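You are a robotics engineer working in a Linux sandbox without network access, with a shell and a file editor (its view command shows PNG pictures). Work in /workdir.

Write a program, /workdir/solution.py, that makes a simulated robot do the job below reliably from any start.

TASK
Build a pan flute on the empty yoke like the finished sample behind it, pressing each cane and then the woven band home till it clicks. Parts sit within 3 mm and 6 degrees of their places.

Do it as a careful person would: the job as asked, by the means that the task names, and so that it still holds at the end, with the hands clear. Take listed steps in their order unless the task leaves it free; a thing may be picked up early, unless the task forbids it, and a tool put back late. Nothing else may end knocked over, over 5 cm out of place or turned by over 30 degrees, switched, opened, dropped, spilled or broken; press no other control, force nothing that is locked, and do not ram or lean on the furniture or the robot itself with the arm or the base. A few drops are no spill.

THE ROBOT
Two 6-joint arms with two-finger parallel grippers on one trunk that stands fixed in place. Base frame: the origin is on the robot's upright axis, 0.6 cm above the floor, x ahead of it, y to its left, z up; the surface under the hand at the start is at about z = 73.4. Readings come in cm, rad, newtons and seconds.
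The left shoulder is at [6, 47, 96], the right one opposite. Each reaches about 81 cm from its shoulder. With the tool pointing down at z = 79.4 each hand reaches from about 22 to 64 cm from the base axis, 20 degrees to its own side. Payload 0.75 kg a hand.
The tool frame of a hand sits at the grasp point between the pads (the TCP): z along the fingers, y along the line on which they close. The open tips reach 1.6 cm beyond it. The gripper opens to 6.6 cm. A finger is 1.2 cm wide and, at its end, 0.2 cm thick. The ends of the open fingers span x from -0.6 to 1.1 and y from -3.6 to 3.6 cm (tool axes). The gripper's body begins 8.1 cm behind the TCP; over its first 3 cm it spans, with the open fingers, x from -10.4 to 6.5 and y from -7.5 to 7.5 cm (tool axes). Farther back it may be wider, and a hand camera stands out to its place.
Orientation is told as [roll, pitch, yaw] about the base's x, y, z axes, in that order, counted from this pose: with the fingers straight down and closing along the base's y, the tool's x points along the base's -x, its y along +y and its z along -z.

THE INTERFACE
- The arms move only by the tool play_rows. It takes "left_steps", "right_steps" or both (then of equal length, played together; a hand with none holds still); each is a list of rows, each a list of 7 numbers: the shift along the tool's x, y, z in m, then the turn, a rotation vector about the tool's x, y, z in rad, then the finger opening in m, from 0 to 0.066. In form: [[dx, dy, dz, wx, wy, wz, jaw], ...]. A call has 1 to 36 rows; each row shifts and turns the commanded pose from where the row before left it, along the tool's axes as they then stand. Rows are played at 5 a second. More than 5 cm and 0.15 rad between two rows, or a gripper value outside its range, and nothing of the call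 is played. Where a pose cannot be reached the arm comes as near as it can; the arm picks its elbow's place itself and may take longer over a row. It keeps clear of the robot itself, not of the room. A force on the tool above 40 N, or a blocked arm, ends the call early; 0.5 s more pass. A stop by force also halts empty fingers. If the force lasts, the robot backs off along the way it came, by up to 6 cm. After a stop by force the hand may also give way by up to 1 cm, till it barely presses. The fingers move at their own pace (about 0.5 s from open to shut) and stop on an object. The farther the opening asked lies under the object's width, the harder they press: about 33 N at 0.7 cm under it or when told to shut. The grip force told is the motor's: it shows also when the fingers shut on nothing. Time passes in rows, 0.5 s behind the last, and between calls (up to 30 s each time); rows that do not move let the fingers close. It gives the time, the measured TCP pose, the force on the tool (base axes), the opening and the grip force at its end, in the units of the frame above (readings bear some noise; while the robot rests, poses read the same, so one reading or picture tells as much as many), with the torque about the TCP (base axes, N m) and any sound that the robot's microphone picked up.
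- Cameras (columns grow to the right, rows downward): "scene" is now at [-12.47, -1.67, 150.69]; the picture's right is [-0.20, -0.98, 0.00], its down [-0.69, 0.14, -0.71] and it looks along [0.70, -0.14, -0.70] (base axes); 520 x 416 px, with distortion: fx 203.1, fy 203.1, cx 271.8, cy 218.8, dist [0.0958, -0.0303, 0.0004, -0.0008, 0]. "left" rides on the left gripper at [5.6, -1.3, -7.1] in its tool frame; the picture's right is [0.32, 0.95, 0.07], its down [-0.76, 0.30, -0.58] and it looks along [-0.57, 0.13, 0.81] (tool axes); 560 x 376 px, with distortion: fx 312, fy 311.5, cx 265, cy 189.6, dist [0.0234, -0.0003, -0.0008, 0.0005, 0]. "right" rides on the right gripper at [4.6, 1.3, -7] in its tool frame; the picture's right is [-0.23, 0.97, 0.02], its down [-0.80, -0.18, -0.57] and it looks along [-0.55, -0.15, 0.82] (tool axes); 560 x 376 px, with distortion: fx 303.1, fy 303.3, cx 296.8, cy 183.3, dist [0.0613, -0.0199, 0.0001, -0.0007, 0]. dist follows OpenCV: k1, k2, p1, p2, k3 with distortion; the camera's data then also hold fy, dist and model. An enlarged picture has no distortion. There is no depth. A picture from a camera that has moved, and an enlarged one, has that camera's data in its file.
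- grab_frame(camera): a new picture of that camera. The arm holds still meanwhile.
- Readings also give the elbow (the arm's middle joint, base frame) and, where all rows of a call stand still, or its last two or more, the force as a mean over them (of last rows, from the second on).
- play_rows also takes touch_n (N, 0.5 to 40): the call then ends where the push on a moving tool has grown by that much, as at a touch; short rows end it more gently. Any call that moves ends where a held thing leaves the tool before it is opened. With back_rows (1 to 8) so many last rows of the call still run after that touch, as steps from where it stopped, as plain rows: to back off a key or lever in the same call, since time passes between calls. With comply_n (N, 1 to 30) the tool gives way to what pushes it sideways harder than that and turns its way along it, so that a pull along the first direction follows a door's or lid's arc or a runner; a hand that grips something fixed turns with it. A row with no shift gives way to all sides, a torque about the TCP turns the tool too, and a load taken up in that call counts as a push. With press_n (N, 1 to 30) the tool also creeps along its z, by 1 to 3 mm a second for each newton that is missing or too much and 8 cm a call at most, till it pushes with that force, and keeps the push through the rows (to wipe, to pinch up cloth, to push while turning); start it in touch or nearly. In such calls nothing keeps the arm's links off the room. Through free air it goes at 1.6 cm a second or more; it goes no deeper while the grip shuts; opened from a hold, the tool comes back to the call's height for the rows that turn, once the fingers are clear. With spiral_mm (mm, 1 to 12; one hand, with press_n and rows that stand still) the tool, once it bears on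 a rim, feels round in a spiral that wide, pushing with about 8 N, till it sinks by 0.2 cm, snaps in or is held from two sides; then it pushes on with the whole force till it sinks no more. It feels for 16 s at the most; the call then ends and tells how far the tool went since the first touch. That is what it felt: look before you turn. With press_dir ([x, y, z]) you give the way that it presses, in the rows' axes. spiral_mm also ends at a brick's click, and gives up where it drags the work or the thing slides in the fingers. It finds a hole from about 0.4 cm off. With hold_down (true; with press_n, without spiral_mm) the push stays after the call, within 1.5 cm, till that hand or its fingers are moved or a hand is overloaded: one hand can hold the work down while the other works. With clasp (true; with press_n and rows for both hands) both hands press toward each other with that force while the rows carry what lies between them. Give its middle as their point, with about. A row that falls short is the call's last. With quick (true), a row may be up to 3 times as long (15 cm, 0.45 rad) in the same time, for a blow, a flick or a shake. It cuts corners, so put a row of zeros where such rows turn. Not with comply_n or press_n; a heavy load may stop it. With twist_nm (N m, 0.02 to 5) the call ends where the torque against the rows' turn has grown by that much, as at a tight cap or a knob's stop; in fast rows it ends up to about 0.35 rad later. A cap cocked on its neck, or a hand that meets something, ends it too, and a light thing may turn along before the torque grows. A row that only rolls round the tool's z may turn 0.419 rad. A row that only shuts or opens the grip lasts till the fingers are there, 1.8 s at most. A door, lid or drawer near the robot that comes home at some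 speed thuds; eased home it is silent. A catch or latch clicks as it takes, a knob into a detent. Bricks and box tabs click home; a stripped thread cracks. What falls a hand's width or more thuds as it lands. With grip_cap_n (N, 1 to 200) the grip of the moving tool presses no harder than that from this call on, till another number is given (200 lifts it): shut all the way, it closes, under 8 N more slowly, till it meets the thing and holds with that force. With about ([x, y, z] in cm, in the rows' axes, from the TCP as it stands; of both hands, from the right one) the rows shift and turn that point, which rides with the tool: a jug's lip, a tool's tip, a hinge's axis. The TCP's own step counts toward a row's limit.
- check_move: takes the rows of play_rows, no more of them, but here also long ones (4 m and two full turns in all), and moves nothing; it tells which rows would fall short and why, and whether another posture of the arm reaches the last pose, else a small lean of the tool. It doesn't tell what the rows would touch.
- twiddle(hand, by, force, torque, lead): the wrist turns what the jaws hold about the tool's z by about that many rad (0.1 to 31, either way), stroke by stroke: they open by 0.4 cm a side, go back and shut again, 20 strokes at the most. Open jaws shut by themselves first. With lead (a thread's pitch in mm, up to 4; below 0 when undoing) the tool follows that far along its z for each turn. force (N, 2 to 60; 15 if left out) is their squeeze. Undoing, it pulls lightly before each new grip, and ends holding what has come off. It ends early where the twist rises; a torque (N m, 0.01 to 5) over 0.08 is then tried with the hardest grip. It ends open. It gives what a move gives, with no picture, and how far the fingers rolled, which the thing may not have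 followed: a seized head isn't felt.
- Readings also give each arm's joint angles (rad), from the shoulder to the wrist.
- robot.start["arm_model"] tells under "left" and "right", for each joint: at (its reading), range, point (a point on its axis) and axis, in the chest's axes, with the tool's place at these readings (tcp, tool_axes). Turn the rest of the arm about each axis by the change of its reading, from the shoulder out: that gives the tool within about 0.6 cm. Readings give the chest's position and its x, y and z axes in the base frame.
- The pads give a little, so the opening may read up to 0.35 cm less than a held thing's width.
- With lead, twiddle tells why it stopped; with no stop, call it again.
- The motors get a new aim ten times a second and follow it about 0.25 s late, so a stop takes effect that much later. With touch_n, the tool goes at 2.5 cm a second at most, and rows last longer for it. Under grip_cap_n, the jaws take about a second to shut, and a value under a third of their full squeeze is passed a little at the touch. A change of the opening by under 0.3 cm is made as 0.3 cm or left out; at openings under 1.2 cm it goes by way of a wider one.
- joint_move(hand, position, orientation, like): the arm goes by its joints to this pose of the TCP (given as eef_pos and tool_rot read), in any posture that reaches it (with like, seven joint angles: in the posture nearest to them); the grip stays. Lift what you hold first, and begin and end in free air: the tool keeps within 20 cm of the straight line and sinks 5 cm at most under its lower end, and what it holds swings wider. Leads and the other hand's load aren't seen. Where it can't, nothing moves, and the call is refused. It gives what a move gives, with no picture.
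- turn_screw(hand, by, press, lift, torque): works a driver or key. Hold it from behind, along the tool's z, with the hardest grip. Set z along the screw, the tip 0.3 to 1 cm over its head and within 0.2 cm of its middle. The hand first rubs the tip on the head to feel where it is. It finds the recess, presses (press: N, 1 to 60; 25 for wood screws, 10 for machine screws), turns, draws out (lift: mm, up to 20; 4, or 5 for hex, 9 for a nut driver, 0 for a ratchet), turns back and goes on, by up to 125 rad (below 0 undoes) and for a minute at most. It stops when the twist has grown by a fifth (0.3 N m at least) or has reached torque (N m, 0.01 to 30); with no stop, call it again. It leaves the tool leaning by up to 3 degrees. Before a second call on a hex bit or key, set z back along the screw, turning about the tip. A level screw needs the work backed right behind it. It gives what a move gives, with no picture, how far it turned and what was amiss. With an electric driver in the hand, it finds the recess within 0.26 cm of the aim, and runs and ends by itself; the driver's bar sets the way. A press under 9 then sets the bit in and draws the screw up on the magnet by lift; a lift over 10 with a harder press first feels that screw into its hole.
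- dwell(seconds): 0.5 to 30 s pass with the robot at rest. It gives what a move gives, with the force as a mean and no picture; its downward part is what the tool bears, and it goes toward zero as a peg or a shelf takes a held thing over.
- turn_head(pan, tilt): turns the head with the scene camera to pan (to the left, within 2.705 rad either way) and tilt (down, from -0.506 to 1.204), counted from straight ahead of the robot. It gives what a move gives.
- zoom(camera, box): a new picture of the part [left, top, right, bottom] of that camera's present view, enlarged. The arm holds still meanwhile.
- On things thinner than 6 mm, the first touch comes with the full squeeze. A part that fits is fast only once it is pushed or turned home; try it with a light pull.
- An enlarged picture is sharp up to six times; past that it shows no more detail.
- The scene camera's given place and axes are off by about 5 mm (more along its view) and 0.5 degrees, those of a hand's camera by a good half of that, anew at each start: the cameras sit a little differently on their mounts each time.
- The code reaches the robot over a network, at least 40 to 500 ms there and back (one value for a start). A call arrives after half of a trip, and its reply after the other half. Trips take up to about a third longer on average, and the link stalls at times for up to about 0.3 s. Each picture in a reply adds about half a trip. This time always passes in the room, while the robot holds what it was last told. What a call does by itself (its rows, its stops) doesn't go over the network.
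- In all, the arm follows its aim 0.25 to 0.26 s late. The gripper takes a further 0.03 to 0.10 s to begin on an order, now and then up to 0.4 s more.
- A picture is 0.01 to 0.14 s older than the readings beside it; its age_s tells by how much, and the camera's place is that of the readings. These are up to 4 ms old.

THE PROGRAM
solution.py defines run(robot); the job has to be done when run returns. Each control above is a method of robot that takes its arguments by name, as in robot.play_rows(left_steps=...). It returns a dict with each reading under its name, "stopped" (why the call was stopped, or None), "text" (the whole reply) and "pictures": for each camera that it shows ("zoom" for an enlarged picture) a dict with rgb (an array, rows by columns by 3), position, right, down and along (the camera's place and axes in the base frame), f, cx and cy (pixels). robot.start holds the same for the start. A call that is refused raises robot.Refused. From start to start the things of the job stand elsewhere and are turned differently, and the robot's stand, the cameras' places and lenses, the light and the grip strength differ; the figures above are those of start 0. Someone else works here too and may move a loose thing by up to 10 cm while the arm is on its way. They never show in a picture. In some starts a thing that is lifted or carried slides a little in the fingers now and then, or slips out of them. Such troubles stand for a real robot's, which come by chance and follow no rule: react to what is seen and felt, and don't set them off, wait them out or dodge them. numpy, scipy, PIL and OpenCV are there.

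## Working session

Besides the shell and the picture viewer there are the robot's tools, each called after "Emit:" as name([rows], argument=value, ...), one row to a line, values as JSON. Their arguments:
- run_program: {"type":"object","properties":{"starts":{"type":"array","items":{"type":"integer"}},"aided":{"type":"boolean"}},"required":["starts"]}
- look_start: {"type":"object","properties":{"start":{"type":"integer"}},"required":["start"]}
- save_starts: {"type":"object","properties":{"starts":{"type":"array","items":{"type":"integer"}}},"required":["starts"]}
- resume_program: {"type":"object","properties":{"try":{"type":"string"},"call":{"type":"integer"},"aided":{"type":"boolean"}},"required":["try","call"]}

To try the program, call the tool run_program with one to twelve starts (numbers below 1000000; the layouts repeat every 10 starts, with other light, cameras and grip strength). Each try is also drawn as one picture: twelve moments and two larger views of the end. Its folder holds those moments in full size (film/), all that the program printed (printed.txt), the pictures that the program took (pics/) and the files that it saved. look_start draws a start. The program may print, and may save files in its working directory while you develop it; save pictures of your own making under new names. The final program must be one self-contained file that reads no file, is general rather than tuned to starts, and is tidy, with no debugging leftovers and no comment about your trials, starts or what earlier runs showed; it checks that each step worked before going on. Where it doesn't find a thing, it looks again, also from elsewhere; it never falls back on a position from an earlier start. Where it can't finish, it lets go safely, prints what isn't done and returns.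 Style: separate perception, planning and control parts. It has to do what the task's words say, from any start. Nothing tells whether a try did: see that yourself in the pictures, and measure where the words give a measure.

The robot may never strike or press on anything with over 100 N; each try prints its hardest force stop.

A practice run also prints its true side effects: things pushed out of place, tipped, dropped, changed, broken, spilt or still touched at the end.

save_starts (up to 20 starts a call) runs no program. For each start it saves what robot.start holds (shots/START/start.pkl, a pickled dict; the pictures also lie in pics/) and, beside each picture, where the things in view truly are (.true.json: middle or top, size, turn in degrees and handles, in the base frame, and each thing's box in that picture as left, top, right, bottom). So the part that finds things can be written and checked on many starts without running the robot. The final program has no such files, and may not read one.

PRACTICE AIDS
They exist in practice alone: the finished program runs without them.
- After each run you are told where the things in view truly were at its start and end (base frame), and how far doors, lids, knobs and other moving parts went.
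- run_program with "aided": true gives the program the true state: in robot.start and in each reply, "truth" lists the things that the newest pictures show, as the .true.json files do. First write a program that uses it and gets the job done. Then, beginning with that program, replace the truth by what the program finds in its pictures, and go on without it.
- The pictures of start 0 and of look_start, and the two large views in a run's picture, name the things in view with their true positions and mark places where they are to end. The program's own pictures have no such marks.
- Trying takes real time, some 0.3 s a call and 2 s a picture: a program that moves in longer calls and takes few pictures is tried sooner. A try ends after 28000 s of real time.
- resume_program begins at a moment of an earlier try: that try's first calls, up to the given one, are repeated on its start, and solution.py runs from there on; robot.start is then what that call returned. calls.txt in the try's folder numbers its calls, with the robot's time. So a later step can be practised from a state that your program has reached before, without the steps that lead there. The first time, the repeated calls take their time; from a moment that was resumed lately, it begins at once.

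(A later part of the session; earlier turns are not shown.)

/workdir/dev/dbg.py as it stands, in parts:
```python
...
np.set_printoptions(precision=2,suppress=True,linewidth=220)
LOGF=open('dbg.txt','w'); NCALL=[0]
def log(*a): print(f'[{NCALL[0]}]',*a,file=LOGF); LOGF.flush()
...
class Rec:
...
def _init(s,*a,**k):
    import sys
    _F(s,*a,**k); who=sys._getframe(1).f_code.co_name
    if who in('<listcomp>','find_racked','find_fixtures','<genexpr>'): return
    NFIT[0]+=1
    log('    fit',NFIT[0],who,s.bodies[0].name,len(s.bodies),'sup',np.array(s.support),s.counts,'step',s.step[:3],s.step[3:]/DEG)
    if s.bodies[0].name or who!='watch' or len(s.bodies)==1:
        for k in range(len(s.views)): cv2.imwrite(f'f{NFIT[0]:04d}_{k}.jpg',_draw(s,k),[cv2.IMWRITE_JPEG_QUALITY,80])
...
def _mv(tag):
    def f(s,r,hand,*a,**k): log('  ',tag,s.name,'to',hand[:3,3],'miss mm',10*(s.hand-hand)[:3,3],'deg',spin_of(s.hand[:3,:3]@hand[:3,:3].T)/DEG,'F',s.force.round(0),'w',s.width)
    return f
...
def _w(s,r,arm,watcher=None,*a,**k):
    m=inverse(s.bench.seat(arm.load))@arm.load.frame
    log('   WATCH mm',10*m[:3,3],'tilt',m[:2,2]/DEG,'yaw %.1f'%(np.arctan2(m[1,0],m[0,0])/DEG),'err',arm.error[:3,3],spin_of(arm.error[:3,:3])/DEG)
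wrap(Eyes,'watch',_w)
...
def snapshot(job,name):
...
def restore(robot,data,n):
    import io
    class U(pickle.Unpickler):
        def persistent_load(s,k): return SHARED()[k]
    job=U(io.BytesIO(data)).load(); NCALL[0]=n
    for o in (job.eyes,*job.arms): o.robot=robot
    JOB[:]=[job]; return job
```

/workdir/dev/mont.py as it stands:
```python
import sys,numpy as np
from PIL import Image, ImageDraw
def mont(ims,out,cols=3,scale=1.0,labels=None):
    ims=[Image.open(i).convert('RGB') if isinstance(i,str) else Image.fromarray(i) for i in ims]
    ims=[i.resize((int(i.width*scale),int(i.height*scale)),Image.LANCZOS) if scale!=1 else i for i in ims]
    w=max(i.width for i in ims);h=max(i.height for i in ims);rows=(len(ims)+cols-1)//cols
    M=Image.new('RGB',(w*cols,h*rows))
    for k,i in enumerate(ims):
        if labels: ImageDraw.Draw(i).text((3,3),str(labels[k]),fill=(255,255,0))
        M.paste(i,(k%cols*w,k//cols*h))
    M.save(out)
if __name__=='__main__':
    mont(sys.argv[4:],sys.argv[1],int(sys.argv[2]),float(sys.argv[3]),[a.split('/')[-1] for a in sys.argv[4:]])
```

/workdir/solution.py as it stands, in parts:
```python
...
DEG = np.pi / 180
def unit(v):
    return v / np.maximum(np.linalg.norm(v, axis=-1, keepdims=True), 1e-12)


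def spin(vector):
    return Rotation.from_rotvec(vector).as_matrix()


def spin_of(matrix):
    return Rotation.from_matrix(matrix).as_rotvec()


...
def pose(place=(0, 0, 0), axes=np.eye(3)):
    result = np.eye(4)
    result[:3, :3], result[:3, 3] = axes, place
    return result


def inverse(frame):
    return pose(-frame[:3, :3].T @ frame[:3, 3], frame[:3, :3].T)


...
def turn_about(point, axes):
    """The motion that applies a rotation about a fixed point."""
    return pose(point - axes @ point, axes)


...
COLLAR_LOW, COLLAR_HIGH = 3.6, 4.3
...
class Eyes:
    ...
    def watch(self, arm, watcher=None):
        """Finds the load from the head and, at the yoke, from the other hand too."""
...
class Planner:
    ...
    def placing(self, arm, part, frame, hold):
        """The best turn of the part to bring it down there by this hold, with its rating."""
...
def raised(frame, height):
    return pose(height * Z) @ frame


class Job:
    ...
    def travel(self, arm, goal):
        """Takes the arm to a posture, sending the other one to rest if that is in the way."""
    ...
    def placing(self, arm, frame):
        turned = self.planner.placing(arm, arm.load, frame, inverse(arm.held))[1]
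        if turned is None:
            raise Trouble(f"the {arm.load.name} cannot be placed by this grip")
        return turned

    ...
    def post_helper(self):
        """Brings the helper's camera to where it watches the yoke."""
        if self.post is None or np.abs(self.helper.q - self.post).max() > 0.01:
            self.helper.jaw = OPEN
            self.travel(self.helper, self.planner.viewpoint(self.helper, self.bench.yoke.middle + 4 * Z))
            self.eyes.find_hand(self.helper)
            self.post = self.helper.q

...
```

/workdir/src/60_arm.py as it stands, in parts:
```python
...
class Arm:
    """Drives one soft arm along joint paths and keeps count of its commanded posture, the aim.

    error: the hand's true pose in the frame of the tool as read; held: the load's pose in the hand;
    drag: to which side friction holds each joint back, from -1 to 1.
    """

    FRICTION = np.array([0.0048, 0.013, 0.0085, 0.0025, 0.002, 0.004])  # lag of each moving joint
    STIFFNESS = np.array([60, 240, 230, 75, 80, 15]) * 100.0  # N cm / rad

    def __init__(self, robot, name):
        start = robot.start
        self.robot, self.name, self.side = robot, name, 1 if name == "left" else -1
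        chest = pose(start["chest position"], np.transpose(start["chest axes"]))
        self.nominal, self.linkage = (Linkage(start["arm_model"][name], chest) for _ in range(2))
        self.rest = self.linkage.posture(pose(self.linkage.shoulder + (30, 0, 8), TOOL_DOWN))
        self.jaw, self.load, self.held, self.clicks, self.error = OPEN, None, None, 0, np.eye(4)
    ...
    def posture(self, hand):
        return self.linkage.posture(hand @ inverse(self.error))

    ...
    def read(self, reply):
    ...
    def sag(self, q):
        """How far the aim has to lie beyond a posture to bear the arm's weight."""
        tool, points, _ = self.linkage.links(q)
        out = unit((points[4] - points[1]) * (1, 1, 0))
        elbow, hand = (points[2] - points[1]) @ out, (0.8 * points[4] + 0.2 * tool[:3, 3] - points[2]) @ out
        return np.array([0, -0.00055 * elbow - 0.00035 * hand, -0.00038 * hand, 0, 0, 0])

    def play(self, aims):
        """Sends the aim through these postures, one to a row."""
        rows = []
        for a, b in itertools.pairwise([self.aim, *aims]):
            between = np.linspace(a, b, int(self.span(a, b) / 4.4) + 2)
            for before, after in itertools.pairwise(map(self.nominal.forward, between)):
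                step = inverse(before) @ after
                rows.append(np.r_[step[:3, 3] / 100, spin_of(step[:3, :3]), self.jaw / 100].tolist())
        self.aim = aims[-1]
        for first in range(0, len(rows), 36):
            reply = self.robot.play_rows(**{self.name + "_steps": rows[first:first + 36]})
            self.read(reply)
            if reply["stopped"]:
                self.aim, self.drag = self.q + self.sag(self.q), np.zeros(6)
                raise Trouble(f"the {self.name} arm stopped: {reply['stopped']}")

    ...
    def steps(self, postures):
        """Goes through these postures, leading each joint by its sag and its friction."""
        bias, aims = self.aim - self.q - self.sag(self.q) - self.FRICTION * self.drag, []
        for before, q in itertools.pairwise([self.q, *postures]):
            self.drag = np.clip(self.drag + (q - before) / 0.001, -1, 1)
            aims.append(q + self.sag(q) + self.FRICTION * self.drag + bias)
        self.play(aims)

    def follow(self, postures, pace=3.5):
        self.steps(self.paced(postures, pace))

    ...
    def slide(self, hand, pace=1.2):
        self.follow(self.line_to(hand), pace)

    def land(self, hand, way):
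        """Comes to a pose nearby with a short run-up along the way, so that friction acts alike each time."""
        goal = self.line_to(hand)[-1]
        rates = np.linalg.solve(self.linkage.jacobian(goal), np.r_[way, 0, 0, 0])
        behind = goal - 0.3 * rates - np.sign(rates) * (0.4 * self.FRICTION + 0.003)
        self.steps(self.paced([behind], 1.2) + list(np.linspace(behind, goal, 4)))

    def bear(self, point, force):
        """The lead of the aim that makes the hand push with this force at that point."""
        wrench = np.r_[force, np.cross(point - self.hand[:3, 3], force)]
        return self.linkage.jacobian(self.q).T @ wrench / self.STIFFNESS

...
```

Emit:
run_program(starts=[0,25], aided=true)

```text
start 0: the program ran to its end; ended at 154 s after 87 calls; force stops 0; side effects: flute cane is still touched; picture: runs/012_start0/film.png
truly, at the start (base frame, cm): red-banded cane middle [52.4, 9.4, 82.2], turned -91.0 degrees; orange-banded cane middle [52.5, 19.8, 81.3], turned -91.0 degrees; yellow-banded cane middle [52.0, -36.8, 80.5], turned -91.0 degrees; green-banded cane middle [51.9, -42.0, 80.1], turned -91.0 degrees; teal-banded cane middle [52.5, 14.6, 79.4], turned -91.0 degrees; blue-banded cane middle [51.9, -47.2, 78.8], turned -91.0 degrees; purple-banded cane middle [52.4, 4.2, 78.3], turned -91.0 degrees; woven band middle [34.4, -28.9, 74.2], turned 87.0 degrees; flute yoke middle [51.2, -15.0, 78.1], turned -91.0 degrees
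truly, at the end (base frame, cm): red-banded cane middle [51.4, -8.6, 86.5], turned -93.0 degrees; orange-banded cane middle [52.5, 19.8, 81.3], turned -91.0 degrees; yellow-banded cane middle [52.0, -36.8, 80.5], turned -91.0 degrees; green-banded cane middle [51.9, -42.0, 80.1], turned -91.0 degrees; teal-banded cane middle [52.5, 14.6, 79.4], turned -91.0 degrees; blue-banded cane middle [51.9, -47.2, 78.8], turned -91.0 degrees; purple-banded cane middle [52.4, 4.2, 78.3], turned -91.0 degrees; woven band middle [34.4, -28.9, 74.2], turned 87.0 degrees; flute yoke middle [51.2, -15.0, 78.1], turned -91.0 degrees; finished sample flute middle [80.2, -15.3, 91.6], turned -91.0 degrees
line 1306, in g
    r=f(s,*a,**k)
  File "solution.py", line 1265, in insert
    raise Trouble(f"the {cane.name} does not go into its hole")
<run_path>.Trouble: the red cane does not go into its hole

start 25: the program ran to its end; ended at 179 s after 85 calls; force stops 0; side effects: flute cane is still touched; picture: runs/012_start25/film.png
truly, at the start (base frame, cm): red-banded cane middle [61.5, 30.1, 82.2], turned -90.0 degrees; orange-banded cane middle [61.5, 40.5, 81.3], turned -90.0 degrees; yellow-banded cane middle [61.5, 35.3, 80.5], turned -90.0 degrees; green-banded cane middle [61.5, 45.7, 80.1], turned -90.0 degrees; teal-banded cane middle [61.7, -16.1, 79.5], turned -90.0 degrees; blue-banded cane middle [61.7, -10.9, 78.9], turned -90.0 degrees; purple-banded cane middle [61.7, -21.3, 78.3], turned -90.0 degrees; woven band middle [39.3, -3.1, 74.3], turned -131.0 degrees
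truly, at the end (base frame, cm): red-banded cane middle [61.5, 30.1, 82.2], turned -90.0 degrees; orange-banded cane middle [61.5, 40.5, 81.3], turned -90.0 degrees; yellow-banded cane middle [61.5, 35.3, 80.5], turned -90.0 degrees; green-banded cane middle [60.5, 10.4, 84.4], turned -100.0 degrees; teal-banded cane middle [61.7, -16.1, 79.5], turned -90.0 degrees; blue-banded cane middle [61.7, -10.9, 78.9], turned -90.0 degrees; purple-banded cane middle [61.7, -21.3, 78.3], turned -90.0 degrees; woven band middle [39.3, -3.1, 74.3], turned -131.0 degrees; flute yoke middle [60.6, 10.9, 78.2], turned -90.0 degrees; finished sample flute middle [89.6, 11.0, 91.6], turned -90.0 degrees
ne 1306, in g
    r=f(s,*a,**k)
  File "solution.py", line 1265, in insert
    raise Trouble(f"the {cane.name} does not go into its hole")
<run_path>.Trouble: the green cane does not go into its hole
```

```bash
cd /workdir; for s in 0 25; do grep -v "watch  [12]" runs/012_start$s/dbg.txt | cut -c1-170 | grep -v "> travel"; done
```

```text
[0] > survey t=0
[3]     fit 1 mount_camera  1 sup [1.] [150] step [-0.49  0.05  0.45] [0.03 0.01 0.03]
[6]     fit 2 mount_camera  1 sup [0.97] [150] step [-0.01 -0.17  0.13] [-0.16  0.   -0.11]
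[15] > calibrate left t=10
[17]     fit 3 find_hand  12 sup [0.86] [1480] step [ 0.55 -0.15 -0.91] [-2.04  0.32  0.79]
[19]     fit 4 find_hand  12 sup [0.81] [2303] step [ 0.16  0.02 -0.03] [-0.03  0.26 -0.2 ]
[21]     fit 5 find_hand  12 sup [0.75] [2916] step [ 0.24 -0.32  0.12] [-0.64 -0.14 -0.43]
[23]     fit 6 find_hand  12 sup [0.83] [1760] step [0.12 0.05 0.02] [0.04 0.31 0.15]
[24] > calibrate right t=48
[26]     fit 7 find_hand  12 sup [0.84] [1083] step [ 0.77 -0.11 -1.13] [0.34 0.7  0.54]
[28]     fit 8 find_hand  12 sup [0.74] [2457] step [0.18 0.27 0.  ] [0.28 0.39 0.42]
[30]     fit 9 find_hand  12 sup [0.71] [3288] step [0.2  0.13 0.3 ] [-0.08 -0.86 -0.18]
[33]     fit 10 find_hand  12 sup [0.82] [1540] step [ 0.22 -0.16  0.04] [-0.08 -0.37 -0.29]
[34] [  3.31  -0.03   3.67 -25.88  16.49  -8.13  -0.64  -0.36   0.93   0.16  -1.06  -0.88]
[34] [  4.5    4.04  -2.36 -19.83 -16.41  24.04  -1.25   0.03   1.1    3.24   1.15   1.18]
[34] SNAP survey
[34]    transfer right red cane 0.53 at [ 0.   0.  10.5] lean 60 az 69 q [ 0.77  1.04  0.92  1.15  0.43 -1.36]
[34] > pick right red cane  t=75
[36]     fit 11 find_hand  12 sup [0.79] [549] step [0.02 0.18 0.26] [0.48 0.4  0.45]
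[36]     fit 12 sight red cane 1 sup [0.88] [185] step [0.03 0.07 0.06] [-0.64  0.39 -0.  ]
[37]    slide right to [50.94  7.81 86.84] miss mm [ 0.23 -0.06 -0.44] deg [-0.21 -0.01 -0.03] F [-7. -7.  3.] w 3.9
[38]     fit 13 find_hand  12 sup [0.82] [462] step [ 0.05 -0.17 -0.  ] [-0.42 -0.02 -0.49]
[38]     fit 14 sight red cane 1 sup [0.85] [176] step [0.03 0.06 0.05] [-0.13  0.14 -0.  ]
[39]    slide right to [51.43  9.08 86.13] miss mm [-1.25  0.53  0.12] deg [0.19 0.3  0.07] F [-7. -7.  3.] w 3.9
[40]    grip right 0.0 -> 1.73 33.8
[41]    slide right to [51.33  9.13 90.63] miss mm [ 0.09 -0.87 -3.85] deg [-0.27  0.37 -0.25] F [ 0.  0. -4.] w 1.73
[42]     fit 15 check_load red cane 1 sup [0.89] [105] step [-0.11  0.01  0.17] [ 0.91 -0.81 -0.02]
[42] SNAP picked
[42] > insert red cane t=90
[43] > post_helper t=94
[45]     fit 16 find_hand  12 sup [0.81] [2960] step [-0.   -0.01  0.05] [ 0.15 -0.07  0.03]
[47]     fit 21 watch red cane 1 sup [0.85 0.84] [355, 359] step [ 0.08 -0.06 -0.26] [-0.12  0.52 -0.01]
[47]    WATCH mm [27.55  4.   70.03] tilt [-0.17 -0.03] yaw 89.8 err [ 0.47 -0.03  0.21] [-0.07  0.22  0.04]
[48]    land right to [50.13 -9.56 90.62] miss mm [-2.24  1.63 -1.06] deg [ 0.22 -0.07 -0.1 ] F [2. 0. 3.] w 1.73
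[50]     fit 26 watch red cane 1 sup [0.65 0.8 ] [352, 366] step [-0.02 -0.04 -0.01] [ 0.03 -0.05  0.  ]
[50]    WATCH mm [ 3.3  -2.27 43.84] tilt [ 0.25 -0.12] yaw 89.9 err [ 0.51 -0.02  0.18] [-0.05  0.18  0.01]
[51]    land right to [50.13 -9.06 90.12] miss mm [ 0.39 -0.35 -0.3 ] deg [-0.27  0.21  0.03] F [2. 1. 2.] w 1.73
[53]     fit 31 watch red cane 1 sup [0.61 0.84] [352, 366] step [ 0.07 -0.04  0.01] [ 0.07  0.15 -0.01]
[53]    WATCH mm [ 1.16  0.43 39.73] tilt [-0.21  0.36] yaw 90.0 err [ 0.51 -0.11  0.17] [-0.13  0.17  0.15]
[54]    land right to [50.13 -9.06 90.12] miss mm [0.25 0.41 1.1 ] deg [-0.12 -0.13 -0.19] F [1. 0. 2.] w 1.73
[56]     fit 36 watch red cane 1 sup [0.59 0.84] [354, 365] step [-0.02  0.07  0.01] [0.04 0.15 0.01]
[56]    WATCH mm [-0.93  0.02 41.2 ] tilt [-0.08  0.02] yaw 89.8 err [ 0.47 -0.06  0.21] [-0.21  0.18  0.28]
[57]    land right to [50.13 -9.06 90.12] miss mm [ 1.26 -1.2  -0.75] deg [-0.14  0.02  0.11] F [1. 0. 2.] w 1.73
[59]     fit 41 watch red cane 1 sup [0.62 0.86] [353, 366] step [-0.03  0.03  0.06] [ 0.06 -0.05  0.  ]
[59]    WATCH mm [ 1.01  1.04 39.88] tilt [-0.08 -0.04] yaw 90.1 err [ 0.41 -0.02  0.19] [-0.2   0.11  0.26]
[60]    land right to [50.13 -9.06 90.12] miss mm [-0.05  0.24  0.48] deg [ 0.16 -0.21  0.05] F [2. 0. 3.] w 1.73
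[62]     fit 46 watch red cane 1 sup [0.6  0.86] [352, 365] step [-0.05 -0.   -0.07] [0.   0.19 0.01]
[62]    WATCH mm [-0.52 -0.49 39.8 ] tilt [ 0.17 -0.02] yaw 90.1 err [0.48 0.02 0.21] [-0.3   0.17  0.4 ]
[63]    land right to [50.13 -9.06 90.12] miss mm [-0.56 -0.02  0.45] deg [ 0.15  0.16 -0.08] F [0. 0. 2.] w 1.73
[65]     fit 51 watch red cane 1 sup [0.59 0.85] [352, 365] step [ 0.05 -0.03 -0.02] [-0.06 -0.09 -0.  ]
[65]    WATCH mm [ 0.15 -0.23 40.29] tilt [0.09 0.07] yaw 89.9 err [ 0.5  -0.04  0.21] [-0.24  0.19  0.32]
[66]    slide right to [50.12 -9.09 89.17] miss mm [-0.35  1.75  5.82] deg [ 0.42 -0.25  0.14] F [-1. -0.  7.] w 1.73
[68]     fit 56 watch red cane 1 sup [0.58 0.84] [352, 365] step [ 0.1  -0.05  0.01] [-1.06  0.98 -0.  ]
[68]    WATCH mm [ 0.09 -1.   36.41] tilt [-0.55  0.8 ] yaw 90.1 err [ 0.49 -0.14  0.19] [-0.5   1.53  0.78]
[69]    slide right to [50.18 -8.97 90.77] miss mm [ 0.23 -1.27 -6.28] deg [-0.54  0.18 -0.21] F [ 1.  0. -6.] w 1.73
[71]     fit 61 watch red cane 1 sup [0.6  0.84] [353, 363] step [-0.05  0.04  0.05] [ 0.6  -0.47  0.  ]
[71]    WATCH mm [ 0.9  -0.74 40.68] tilt [-0.49  0.51] yaw 89.8 err [ 0.44 -0.08  0.18] [-0.4   0.81  0.59]
[72]    land right to [50.13 -9.06 90.12] miss mm [-0.09 -0.48  0.58] deg [ 0.07  0.08 -0.11] F [2. 1. 3.] w 1.73
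[74]     fit 66 watch red cane 1 sup [0.61 0.85] [352, 365] step [-0.01 -0.02 -0.06] [0.06 0.21 0.  ]
[74]    WATCH mm [ 0.43 -0.74 39.96] tilt [0.12 0.29] yaw 89.9 err [ 0.5  -0.08  0.19] [-0.51  0.82  0.77]
[75]    land right to [50.13 -9.06 90.12] miss mm [-0.75 -0.63 -1.27] deg [-0.28 -0.02  0.43] F [-1. -0.  2.] w 1.73
[77]     fit 71 watch red cane 1 sup [0.61 0.85] [354, 366] step [0.04 0.03 0.06] [ 0.02 -0.08 -0.  ]
[77]    WATCH mm [ 0.8  -0.23 39.29] tilt [-0.26 -0.1 ] yaw 90.4 err [ 0.43 -0.1   0.2 ] [-0.47  0.77  0.71]
[78]    land right to [50.13 -9.06 90.12] miss mm [1.24 0.06 0.86] deg [ 0.3   0.34 -0.33] F [ 1. -1.  2.] w 1.73
[80]     fit 76 watch red cane 1 sup [0.61 0.84] [353, 365] step [-0.07  0.03 -0.03] [-0.04 -0.02  0.01]
[80]    WATCH mm [-0.85 -0.03 40.53] tilt [0.26 0.32] yaw 89.7 err [ 0.46 -0.03  0.22] [-0.46  0.8   0.68]
[81]    land right to [50.13 -9.06 90.12] miss mm [-1.66  0.37 -0.27] deg [ 0.02 -0.29  0.16] F [1. 1. 2.] w 1.73
[83]     fit 81 watch red cane 1 sup [0.6  0.85] [353, 366] step [ 0.05 -0.01  0.01] [ 0.05  0.04 -0.  ]
[83]    WATCH mm [-0.41 -0.67 39.85] tilt [ 0.08 -0.24] yaw 90.2 err [ 0.44 -0.08  0.22] [-0.49  0.77  0.73]
[84]    land right to [50.13 -9.06 90.12] miss mm [0.24 0.68 0.78] deg [ 0.22 -0.06 -0.15] F [ 2. -0.  3.] w 1.73
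[86]     fit 86 watch red cane 1 sup [0.48 0.72] [351, 364] step [-0.22 -0.04  0.02] [0.33 1.56 0.05]
[86]    WATCH mm [-1.33 -4.88 40.99] tilt [0.54 1.51] yaw 89.9 err [0.49 0.12 0.11] [-1.34  1.02  2.07]
[87]    land right to [50.13 -9.06 90.12] miss mm [-0.05 -0.11 -0.46] deg [-0.21  0.02  0.05] F [1. 1. 2.] w 1.73
[87] Traceback (most recent call last):
  File "solution.py", line 1356, in run
    seat=job.insert(cane); snapshot(job,'in')
  File "solution.py", line 1306, in g
    r=f(s,*a,**k)
  File "solution.py", line 1265, in insert
    raise Trouble(f"the {cane.name} does not go into its hole")
<run_path>.Trouble: the red cane does not go into its hole

[0] > survey t=0
[3]     fit 1 mount_camera  1 sup [0.98] [150] step [-0.26 -0.3   0.36] [-0.1  -0.13 -0.16]
[6]     fit 2 mount_camera  1 sup [0.95] [150] step [0.26 0.07 0.1 ] [-0.29 -0.13  0.27]
[16] > calibrate left t=10
[18]     fit 3 find_hand  12 sup [0.78] [1347] step [0.01 0.25 1.69] [-6.43  0.49  5.55]
[20]     fit 4 find_hand  12 sup [0.69] [2658] step [ 0.16 -0.06  0.05] [-0.18  0.51  0.15]
[22]     fit 5 find_hand  12 sup [0.66] [2804] step [-0.15 -0.11  0.11] [0.03 0.51 0.34]
[25]     fit 6 find_hand  12 sup [0.73] [1876] step [ 0.21 -0.04  0.04] [ 0.14 -0.2   0.02]
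[26] > calibrate right t=55
[28]     fit 7 find_hand  12 sup [0.74] [1043] step [ 0.11 -0.07  1.57] [-1.35 -1.35  0.91]
[30]     fit 8 find_hand  12 sup [0.67] [1839] step [0.24 0.03 0.21] [0.12 0.35 0.03]
[32]     fit 9 find_hand  12 sup [0.61] [3099] step [-0.   -0.13  0.12] [-0.72  0.54 -0.44]
[34]     fit 10 find_hand  12 sup [0.78] [1616] step [ 0.04 -0.04  0.05] [ 0.03  0.01 -0.02]
[35] [ 11.56   8.71   1.27 -98.42   9.81 -51.5   -0.2   -1.01  -1.15   4.99   1.65  -3.  ]
[35] [-4.79  5.92 -0.3  25.07 -5.78  6.51 -0.22 -0.07 -1.24  1.75  2.93 -1.22]
[35] SNAP survey
[35]    transfer left purple cane none
[35]    transfer left blue cane none
[35]    transfer left teal cane none
[35]    transfer left green cane 0.85 at [-0.   0.   7.8] lean 60 az -60 q [-0.33  0.82  1.46  1.38  1.07 -2.12]
[35] > pick left green cane  t=85
[37]     fit 11 find_hand  12 sup [0.59] [2237] step [-0.02 -0.04 -0.02] [-0.01 -0.03  0.1 ]
[37]     fit 12 sight green cane 1 sup [0.73] [245] step [ 0.01  0.01 -0.  ] [0.32 0.59 0.  ]
[38]    slide left to [60.11 47.47 81.5 ] miss mm [-3.   -4.14 -2.98] deg [-0.28  0.29 -0.44] F [-7. -1.  2.] w 3.71
[39]     fit 13 find_hand  12 sup [0.6] [2073] step [-0.02 -0.01  0.02] [-0.07  0.22  0.  ]
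[39]     fit 14 sight green cane 1 sup [0.65] [241] step [-0.01  0.02  0.01] [0.31 0.32 0.02]
[40]    slide left to [60.76 46.36 80.75] miss mm [-0.04 -0.56 -0.25] deg [-0.1  -0.21 -0.12] F [-8. -2.  2.] w 3.71
[41]    grip left 0.0 -> 1.51 33.1
[42]    slide left to [60.8  46.34 85.25] miss mm [-1.8  -0.28 -2.65] deg [ 0.12  0.59 -0.03] F [ 3.  2. -5.] w 1.51
[43]     fit 15 check_load green cane 1 sup [0.68] [203] step [ 0.01  0.03 -0.03] [-0.73 -0.48  0.01]
[43] SNAP picked
[43] > insert green cane t=101
[44] > post_helper t=108
[46]     fit 16 find_hand  12 sup [0.67] [2152] step [-0.18  0.09 -0.09] [-0.25 -0.82 -0.08]
[48]     fit 21 watch green cane 1 sup [0.82 0.72] [280, 285] step [-0.13 -0.05 -0.05] [-0.45  0.34 -0.01]
[48]    WATCH mm [-18.05  -1.39  74.19] tilt [-1.11  0.04] yaw 79.9 err [ 0.06 -0.08  0.01] [ 0.23 -0.33 -0.18]
[49]    land left to [59.97 11.55 85.56] miss mm [-0.45  3.8  -1.08] deg [0.25 0.07 0.11] F [ 0. -0.  1.] w 1.51
[51]     fit 26 watch green cane 1 sup [0.83 0.72] [276, 300] step [-0.16 -0.05 -0.09] [-0.04  0.27 -0.01]
[51]    WATCH mm [-8.67 -2.51 43.01] tilt [0.22 0.34] yaw 80.1 err [ 0.14 -0.24  0.05] [ 0.38 -0.27 -0.4 ]
[52]    land left to [59.97 11.05 85.06] miss mm [ 0.02 -0.5   0.57] deg [ 0.07  0.07 -0.01] F [-7.  3.  2.] w 1.51
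[54]     fit 31 watch green cane 1 sup [0.82 0.69] [274, 295] step [0.13 0.11 0.03] [ 0.07 -0.24  0.01]
[54]    WATCH mm [-0.81  1.59 40.9 ] tilt [ 0.14 -0.17] yaw 80.0 err [ 0.15 -0.08 -0.02] [ 0.24 -0.29 -0.2 ]
[55]    land left to [59.97 11.05 85.06] miss mm [-0.06  0.56  0.61] deg [-0.09 -0.02 -0.04] F [-6.  2.  3.] w 1.51
[57]     fit 36 watch green cane 1 sup [0.83 0.7 ] [278, 298] step [-0.05 -0.1   0.03] [-0.1   0.01 -0.01]
[57]    WATCH mm [ 0.76 -0.55 40.89] tilt [-0.19 -0.01] yaw 80.0 err [ 0.08 -0.16  0.03] [ 0.27 -0.38 -0.23]
[58]    land left to [59.97 11.05 85.06] miss mm [1.42 1.69 0.09] deg [ 0.02 -0.06  0.1 ] F [-8.  4.  2.] w 1.51
[60]     fit 41 watch green cane 1 sup [0.81 0.71] [274, 297] step [-0.01  0.03 -0.06] [ 0.13 -0.03  0.  ]
[60]    WATCH mm [-2.16  1.43 39.44] tilt [ 0.15 -0.09] yaw 80.1 err [ 0.15 -0.16  0.04] [ 0.23 -0.27 -0.17]
[61]    land left to [59.97 11.05 85.06] miss mm [-0.12 -2.18 -1.3 ] deg [-0.04 -0.14 -0.12] F [-9.  4.  2.] w 1.51
[63]     fit 46 watch green cane 1 sup [0.83 0.67] [276, 295] step [-0.02 -0.03  0.06] [-0.07 -0.04 -0.  ]
[63]    WATCH mm [ 2.68 -0.12 39.32] tilt [-0.11 -0.18] yaw 79.9 err [ 0.09 -0.2   0.03] [ 0.23 -0.35 -0.15]
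[64]    land left to [59.97 11.05 85.06] miss mm [-0.34  1.16 -0.2 ] deg [0.2  0.03 0.11] F [-9.  2.  2.] w 1.51
[66]     fit 51 watch green cane 1 sup [0.81 0.65] [274, 298] step [0.01 0.03 0.01] [0.08 0.04 0.  ]
[66]    WATCH mm [-1.92 -0.32 39.86] tilt [0.29 0.06] yaw 80.1 err [ 0.09 -0.18  0.  ] [ 0.23 -0.26 -0.16]
[67]    land left to [59.97 11.05 85.06] miss mm [-1.05 -0.42  1.16] deg [-0.11  0.14 -0.05] F [-8.  3.  3.] w 1.51
[69]     fit 56 watch green cane 1 sup [0.84 0.69] [275, 299] step [0.08 0.02 0.01] [-0.1  -0.01  0.01]
[69]    WATCH mm [ 0.48 -0.48 41.29] tilt [-0.2   0.13] yaw 80.0 err [ 0.08 -0.1   0.  ] [ 0.23 -0.35 -0.18]
[70]    land left to [59.97 11.05 85.06] miss mm [-0.34  0.11 -0.85] deg [-0.03 -0.03 -0.12] F [-6.  3.  2.] w 1.51
[72]     fit 61 watch green cane 1 sup [0.83 0.65] [275, 298] step [-0.03 -0.01 -0.  ] [-0.02  0.01 -0.  ]
[72]    WATCH mm [ 0.11 -0.64 39.13] tilt [-0.05 -0.02] yaw 79.9 err [ 0.08 -0.13  0.01] [ 0.25 -0.37 -0.2 ]
[73]    land left to [59.97 11.05 85.06] miss mm [1.2  0.23 0.92] deg [0.13 0.02 0.22] F [-8.  3.  2.] w 1.51
[75]     fit 66 watch green cane 1 sup [0.82 0.7 ] [276, 296] step [-0.03 -0.02 -0.01] [ 0.05  0.09 -0.  ]
[75]    WATCH mm [-0.26  0.75 40.78] tilt [0.18 0.11] yaw 80.2 err [ 0.09 -0.17  0.02] [ 0.28 -0.29 -0.25]
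[76]    land left to [59.97 11.05 85.06] miss mm [ 0.16 -0.77 -0.2 ] deg [-0.08 -0.24 -0.19] F [-9.  4.  3.] w 1.51
[78]     fit 71 watch green cane 1 sup [0.84 0.71] [273, 297] step [0.06 0.07 0.03] [-0.01 -0.03  0.01]
[78]    WATCH mm [ 0.24  1.16 40.12] tilt [-0.09 -0.27] yaw 79.8 err [ 0.08 -0.09 -0.03] [ 0.27 -0.3  -0.24]
[79]    land left to [59.97 11.05 85.06] miss mm [ 0.24 -1.27 -0.04] deg [-0.    0.38  0.1 ] F [-7.  3.  2.] w 1.51
[81]     fit 76 watch green cane 1 sup [0.81 0.72] [275, 296] step [-0.03 -0.02 -0.04] [ 0.02 -0.04 -0.  ]
[81]    WATCH mm [ 1.43 -0.52 39.6 ] tilt [0.02 0.34] yaw 80.1 err [ 0.11 -0.12 -0.  ] [ 0.24 -0.3  -0.19]
[82]    land left to [59.97 11.05 85.06] miss mm [-0.34  1.64  1.23] deg [-0.05 -0.28  0.03] F [-7.  4.  3.] w 1.51
[84]     fit 81 watch green cane 1 sup [0.83 0.7 ] [275, 297] step [-0.05 -0.01 -0.09] [-0.04  0.19 -0.  ]
[84]    WATCH mm [-1.4  -0.74 40.34] tilt [-0.08 -0.09] yaw 80.0 err [ 0.19 -0.17  0.03] [ 0.34 -0.27 -0.36]
[85]    land left to [59.97 11.05 85.06] miss mm [ 0.07 -0.19 -1.01] deg [ 0.23 -0.16 -0.11] F [-7.  3.  2.] w 1.51
[85] Traceback (most recent call last):
  File "solution.py", line 1356, in run
    seat=job.insert(cane); snapshot(job,'in')
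  File "solution.py", line 1306, in g
    r=f(s,*a,**k)
  File "solution.py", line 1265, in insert
    raise Trouble(f"the {cane.name} does not go into its hole")
<run_path>.Trouble: the green cane does not go into its hole
```

```bash
cd /workdir
python3 - <<'EOF'
p='/workdir/src/60_arm.py'; s=open(p).read()
s=s.replace('''    FRICTION = np.array([0.0048, 0.013, 0.0085, 0.0025, 0.002, 0.004])  # lag of each moving joint
''','')
s=s.replace('''    def play(self, aims):''','''    def lag(self, q):
        """How far friction keeps each moving joint behind the aim."""
        return np.array([0.0048, 0.001, 0.003, 0.0025, 0.002, 0.004]) + 0.58 * np.abs(self.sag(q))

    def play(self, aims):''')
s=s.replace("self.aim - self.q - self.sag(self.q) - self.FRICTION * self.drag","self.aim - self.q - self.sag(self.q) - self.lag(self.q) * self.drag")
s=s.replace("self.FRICTION * self.drag","self.lag(q) * self.drag").replace("0.4 * self.FRICTION","0.3 * self.lag(goal)")
open(p,'w').write(s)
p='/workdir/dev/dbg.py'; s=open(p).read()
s=s.replace("    log('    fit',NFIT[0]","    if not QUIET or min(s.support)<0.55: log('    fit',NFIT[0]").replace("LOGF=open","QUIET=True\nLOGF=open")
s=s.replace("def f(s,r,hand,*a,**k): log(","def f(s,r,hand,*a,**k): QUIET or log(")
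s=s.replace(",'err',arm.error[:3,3],spin_of(arm.error[:3,:3])/DEG)",",'err',spin_of(arm.error[:3,:3]).__truediv__(DEG).round(1),'f',NFIT[0])")
s+='''def resume(robot,pattern):
    import glob,os
    f=glob.glob(pattern.replace('S',os.getcwd().split('start')[-1].split('_')[0]))[0]
    return restore(robot,open(f,'rb').read(),int(f.split('snap_')[1][:3]))
'''
open(p,'w').write(s)
EOF
cat > dev/t_tilt.py <<'EOF'
def run(robot):
    robot=Rec(robot); job=resume(robot,'/workdir/runs/012_startS/snap_*picked.pkl'); b=job.bench; arm=job.builder; cane=arm.load
    try:
        seat=job.placing(arm,b.seat(cane)); mouth=raised(seat,COLLAR_LOW); hole=mouth[:3,3]
        back=-arm.side*b.yoke.frame[:3,0]; low=unit(-b.yoke.frame[:3,1]+0.5*back); side=np.cross(Z,low)
        def at(tilt,slide,h,e=0): return pose(slide*low+h*Z+e*side)@turn_about(hole,spin(side*tilt*DEG))@mouth@inverse(arm.held)
        job.travel(arm,arm.posture(pose(2.5*back+3.5*Z)@mouth@inverse(arm.held))); job.post_helper(); job.eyes.watch(arm,job.helper)
        trials=[(12,0),(12,.1),(12,-.1),(12,.2),(12,-.2),(7,0),(7,.1),(7,-.1),(12,0)]
        for n,(tilt,e) in enumerate(trials):
            arm.slide(at(tilt,-.2,1.0,e))
            for k in range(4):
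                arm.land(at(tilt,-.2,.55,e),-Z); job.eyes.watch(arm,job.helper)
                d=cane.frame[:3,3]-hole
                if np.hypot(d@low+.2,d@side-e)<.1: break
            path=[(tilt,-.2,-.25),(tilt,.3,-.4),(tilt/2,.2,-.65),(0,0,-.9)]
            arm.follow([arm.posture(at(*p,e)) for p in path[:2]],0.2); z1=(cane.frame[:3,3]-hole)[2]
            arm.follow([arm.posture(at(*p,e)) for p in path[2:]],0.8)
            log('TRIAL',tilt,e,'start',round(d@low,2),round(d@side,2),'z',round(z1,2),round((cane.frame[:3,3]-hole)[2],2),arm.force)
            job.eyes.watch(arm,job.helper)
            if n<len(trials)-1: arm.slide(raised(arm.hand,2),0.5)
        snapshot(job,'in')
        for i in range(7):
            arm.slide(raised(arm.hand,-0.4),0.2); log('down',(inverse(seat)@cane.frame)[:3,3],arm.force)
        job.eyes.watch(arm,job.helper); snapshot(job,'down')
        for i in range(7):
            h=arm.hand; arm.play(list(np.linspace(arm.aim,arm.aim+arm.bear(cane.frame[:3,3],-4*Z),4)[1:])); log('press',10*(arm.hand-h)[:3,3],arm.force,arm.clicks)
            if arm.clicks: break
        job.eyes.watch(arm,job.helper)
    except Exception: log(traceback.format_exc()); print(traceback.format_exc()[-200:])
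EOF
cat src/*.py dev/dbg.py dev/t_tilt.py > solution.py
```

```text
(no output)
```

Emit:
resume_program(try="012_start25", call=43)

```text
start 25: the program ran to its end; ended at 418 s after 160 calls; force stops 0; side effects: flute cane is still touched; picture: runs/013_start25/film.png
truly, at the start (base frame, cm): red-banded cane middle [61.5, 30.1, 82.2], turned -90.0 degrees; orange-banded cane middle [61.5, 40.5, 81.3], turned -90.0 degrees; yellow-banded cane middle [61.5, 35.3, 80.5], turned -90.0 degrees; green-banded cane middle [61.5, 45.7, 80.1], turned -90.0 degrees; teal-banded cane middle [61.7, -16.1, 79.5], turned -90.0 degrees; blue-banded cane middle [61.7, -10.9, 78.9], turned -90.0 degrees; purple-banded cane middle [61.7, -21.3, 78.3], turned -90.0 degrees; woven band middle [39.3, -3.1, 74.3], turned -131.0 degrees
truly, at the end (base frame, cm): red-banded cane middle [61.5, 30.1, 82.2], turned -90.0 degrees; orange-banded cane middle [61.5, 40.5, 81.3], turned -90.0 degrees; yellow-banded cane middle [61.5, 35.3, 80.5], turned -90.0 degrees; green-banded cane middle [60.5, 10.4, 80.5], turned -94.0 degrees; teal-banded cane middle [61.7, -16.1, 79.5], turned -90.0 degrees; blue-banded cane middle [61.7, -10.9, 78.9], turned -90.0 degrees; purple-banded cane middle [61.7, -21.3, 78.3], turned -90.0 degrees; woven band middle [39.3, -3.1, 74.3], turned -131.0 degrees; flute yoke middle [60.5, 10.9, 78.2], turned -90.0 degrees; finished sample flute middle [89.6, 11.0, 91.6], turned -90.0 degrees
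```

```bash
cd /workdir; ls runs | tail -2; cut -c1-170 runs/013*/dbg.txt | grep -v "> travel"
```

```text
012_start25
013_start25
[44] > post_helper t=107
[48]    WATCH mm [-19.57  -2.17  71.09] tilt [-0.75  0.23] yaw 79.8 err [ 0.3 -0.2 -0.2] f 6
[52]    WATCH mm [ 1.43  2.06 41.47] tilt [ -5.46 -10.48] yaw 80.3 err [ 0.3 -0.4 -0.3] f 11
[54] TRIAL 12 0 start -0.25 0.04 z -0.12 -1.21 [-8.9  3.   2.1]
[56]    WATCH mm [-0.44  0.81 23.31] tilt [ 0.34 -1.31] yaw 79.9 err [-0.4 -0.8  0.9] f 16
[61]    WATCH mm [ 1.75 -0.56 42.6 ] tilt [ -5.27 -11.02] yaw 80.2 err [-0.4 -1.   0.9] f 21
[64]    WATCH mm [ 2.14  2.7  41.66] tilt [ -5.7  -10.74] yaw 80.6 err [-0.4 -1.   1. ] f 26
[67]    WATCH mm [ 0.61  0.67 39.77] tilt [ -4.97 -10.56] yaw 80.4 err [-0.5 -1.   1. ] f 31
[70]    WATCH mm [ 1.93  1.15 41.97] tilt [ -5.35 -10.58] yaw 80.1 err [-0.4 -0.9  0.9] f 36
[72] TRIAL 12 0.1 start -0.19 0.12 z -0.04 -1.12 [-7.2  3.4  2.1]
[74]    WATCH mm [-0.16  0.6  24.48] tilt [-0.73 -1.78] yaw 79.8 err [-1.1 -2.3  2.1] f 41
[79]    WATCH mm [-1.38  1.85 41.99] tilt [ -5.6 -10.5] yaw 80.5 err [-0.9 -2.6  1.8] f 46
[82]    WATCH mm [ 0.25  1.11 39.95] tilt [ -5.69 -10.6 ] yaw 80.4 err [-0.8 -2.5  1.6] f 51
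[85]    WATCH mm [ 0.36  2.9  43.7 ] tilt [ -5.42 -10.85] yaw 80.5 err [-0.8 -2.5  1.6] f 56
[87] TRIAL 12 -0.1 start -0.28 -0.1 z -0.24 -1.07 [-8.7  3.4  1.2]
[89]    WATCH mm [-0.21  0.52 26.19] tilt [-0.63 -0.82] yaw 79.9 err [-1.2 -3.6  2.3] f 61
[94]    WATCH mm [ 2.68  2.33 42.76] tilt [ -6.   -10.62] yaw 80.4 err [-0.7 -4.   1.6] f 66
[97]    WATCH mm [ 2.52 -0.95 40.51] tilt [ -5.46 -10.33] yaw 80.4 err [-0.7 -3.9  1.5] f 71
[100]    WATCH mm [ 3.49  0.5  41.97] tilt [ -5.46 -10.85] yaw 80.2 err [-0.6 -3.6  1.3] f 76
[102] TRIAL 12 0.2 start -0.2 0.29 z -0.39 -1.14 [-6.8  3.7  1.1]
[104]    WATCH mm [-0.49  0.5  27.25] tilt [ 1.23 -0.22] yaw 80.1 err [-1.  -2.6  2. ] f 81
[109]    WATCH mm [ 1.12  3.31 43.  ] tilt [ -5.74 -10.5 ] yaw 80.5 err [-0.9 -2.8  1.7] f 86
[112]    WATCH mm [-1.    4.   42.58] tilt [ -5.5  -10.85] yaw 80.3 err [-0.9 -2.9  1.7] f 91
[115]    WATCH mm [-0.89  1.25 37.85] tilt [ -5.25 -10.42] yaw 80.5 err [-0.7 -2.9  1.5] f 96
[118]    WATCH mm [-1.38  3.05 42.78] tilt [ -5.25 -10.7 ] yaw 80.1 err [-0.8 -2.9  1.6] f 101
[120] TRIAL 12 -0.2 start -0.21 -0.26 z -0.09 -1.17 [-9.1  3.7  2.3]
[122]    WATCH mm [-0.05  0.62 24.24] tilt [-1.21 -1.09] yaw 79.9 err [-1.1 -4.5  2.2] f 106
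[127]    WATCH mm [-0.15  3.16 41.59] tilt [-3.32 -6.31] yaw 80.3 err [-1.  -4.3  1.9] f 111
[130]    WATCH mm [-0.21 -0.48 41.26] tilt [-3.21 -5.98] yaw 79.7 err [-0.9 -4.7  1.8] f 116
[133]    WATCH mm [ 1.4   4.06 43.99] tilt [-3.16 -6.43] yaw 80.6 err [-0.8 -4.8  1.7] f 121
[136]    WATCH mm [ 1.69  1.07 40.67] tilt [-3.24 -6.07] yaw 80.1 err [-0.8 -4.7  1.7] f 126
[138] TRIAL 7 0 start -0.17 0.1 z -0.26 -0.92 [-8.4  3.4  1.6]
[140]    WATCH mm [-0.16  0.52 26.37] tilt [-0.28 -0.6 ] yaw 79.9 err [-1.1 -5.1  2.2] f 131
[145]    WATCH mm [ 0.78  1.08 42.25] tilt [-2.74 -6.04] yaw 80.5 err [-0.8 -4.6  1.7] f 136
[148]    WATCH mm [ 0.56  0.44 41.28] tilt [-3.21 -5.9 ] yaw 79.8 err [-0.9 -4.6  1.7] f 141
[151]    WATCH mm [ 3.57  3.09 41.4 ] tilt [-3.45 -6.38] yaw 80.5 err [-0.8 -4.7  1.7] f 146
[154]    WATCH mm [ 2.67  0.47 41.69] tilt [-2.96 -6.19] yaw 79.9 err [-0.7 -4.6  1.6] f 151
[156] TRIAL 7 0.1 start -0.16 0.22 z 0.09 -1.24 [-8.6  4.   1.1]
[158]    WATCH mm [-0.13  0.67 23.69] tilt [-0.48 -0.75] yaw 80.1 err [-1.1 -5.2  2.1] f 156
[163]    WATCH mm [ 0.24  1.6  38.  ] tilt [-2.92 -5.83] yaw 80.2 err [-0.8 -4.8  1.7] f 161
[165] TRIAL 7 -0.1 start -0.15 -0.05 z -0.1 -0.93 [-8.8  3.7  2.3]
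[167]    WATCH mm [-0.17  0.86 27.21] tilt [-0.84 -1.  ] yaw 79.7 err [-0.9 -5.5  1.9] f 166
[172]    WATCH mm [ 4.76  0.06 43.44] tilt [ -5.99 -10.27] yaw 79.9 err [-0.7 -5.7  1.5] f 171
[175]    WATCH mm [ 2.67  2.6  41.2 ] tilt [ -5.6  -10.76] yaw 80.5 err [-0.5 -5.9  1.3] f 176
[178]    WATCH mm [-0.42  2.33 42.35] tilt [ -5.25 -10.82] yaw 80.5 err [-0.6 -5.9  1.4] f 181
[181]    WATCH mm [ 1.06 -0.39 41.9 ] tilt [ -5.02 -10.44] yaw 79.9 err [-0.6 -5.8  1.4] f 186
[183] TRIAL 12 0 start -0.01 0.11 z -0.27 -1.01 [-7.9  2.5  2.5]
[185]    WATCH mm [-0.44  0.63 25.84] tilt [-0.58 -1.1 ] yaw 79.9 err [-1.  -6.7  2. ] f 191
[185] SNAP in
[186] down [0.06 0.01 2.11] [-4.1  3.   2.7]
[187] down [ 0.17 -0.07  1.98] [-2.2  2.2  2.9]
[188] down [ 0.11 -0.15  1.27] [-8.9  4.3  2.6]
[189] down [ 0.13 -0.21  1.22] [-0.7  1.7  2.6]
[190] down [ 0.12 -0.17  0.61] [-6.2  3.4  3.1]
[191] down [ 0.2  -0.21  0.31] [-3.1  2.2  2.4]
[192] down [ 0.33 -0.1   0.18] [-4.1  2.9  3.7]
[194]    WATCH mm [-1.35  0.58  1.87] tilt [2.05 0.17] yaw 80.0 err [-0.8 -3.8  1.6] f 196
[194] SNAP down
[195] press [ 0.19 -0.75 -0.49] [-4.4  2.9  9.3] 0
[196]    TEXT heard: snap
[196] press [ 0.37  1.43 -0.6 ] [-0.7  2.4 11.4] 0
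[197] press [-0.39 -0.26 -1.09] [-0.4  2.5 15.3] 0
[198] press [ 0.36  0.16 -0.04] [ 1.1  1.1 16.4] 0
[199] press [ 0.36  0.16 -0.04] [ 0.5  0.4 20.5] 0
[200] press [-0.32  0.25 -4.3 ] [ 4.4 -1.3 20.4] 0
[201] press [-0.81  2.85 -8.22] [ 8.1 -3.7 19.4] 0
[203]    WATCH mm [-2.41  1.74 -9.68] tilt [1.09 0.39] yaw 80.4 err [-0.5 -5.5  1.3] f 201
```

```bash
cd /workdir
grep "fit 8[2-6]\|fit 7[7-9]\|fit 80" runs/012_start0/dbg.txt; python3 dev/mont.py dev/m.png 3 0.55 runs/012_start0/f0081_0.jpg runs/012_start0/f0086_{0,1}.jpg runs/012_start0/f008{3,5}_0.jpg runs/013_start25/f0011_1.jpg
```

```text
[83]     fit 77 watch  2 sup [0.76] [1205] step [-0.05 -0.    0.07] [-0.06 -0.13 -0.08]
[83]     fit 78 watch  1 sup [0.81] [584] step [-0.03  0.01  0.04] [0.02 0.01 0.  ]
[83]     fit 79 watch  2 sup [0.84] [982] step [ 0.02 -0.02 -0.01] [-0.06  0.02 -0.01]
[83]     fit 80 watch  1 sup [0.86] [570] step [-0.02  0.02  0.02] [ 0.06 -0.01  0.02]
[86]     fit 82 watch  2 sup [0.76] [1215] step [-0.06 -0.01  0.1 ] [-0.08 -0.09 -0.11]
[86]     fit 83 watch  1 sup [0.83] [595] step [-0.03  0.01  0.03] [ 0.03  0.01 -0.01]
[86]     fit 84 watch  2 sup [0.83] [983] step [ 0.02 -0.01 -0.02] [-0.05  0.02 -0.01]
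[86]     fit 85 watch  1 sup [0.86] [570] step [-0.02  0.02  0.02] [ 0.04 -0.01  0.01]
[86]     fit 86 watch red cane 1 sup [0.48 0.72] [351, 364] step [-0.22 -0.04  0.02] [0.33 1.56 0.05]
```

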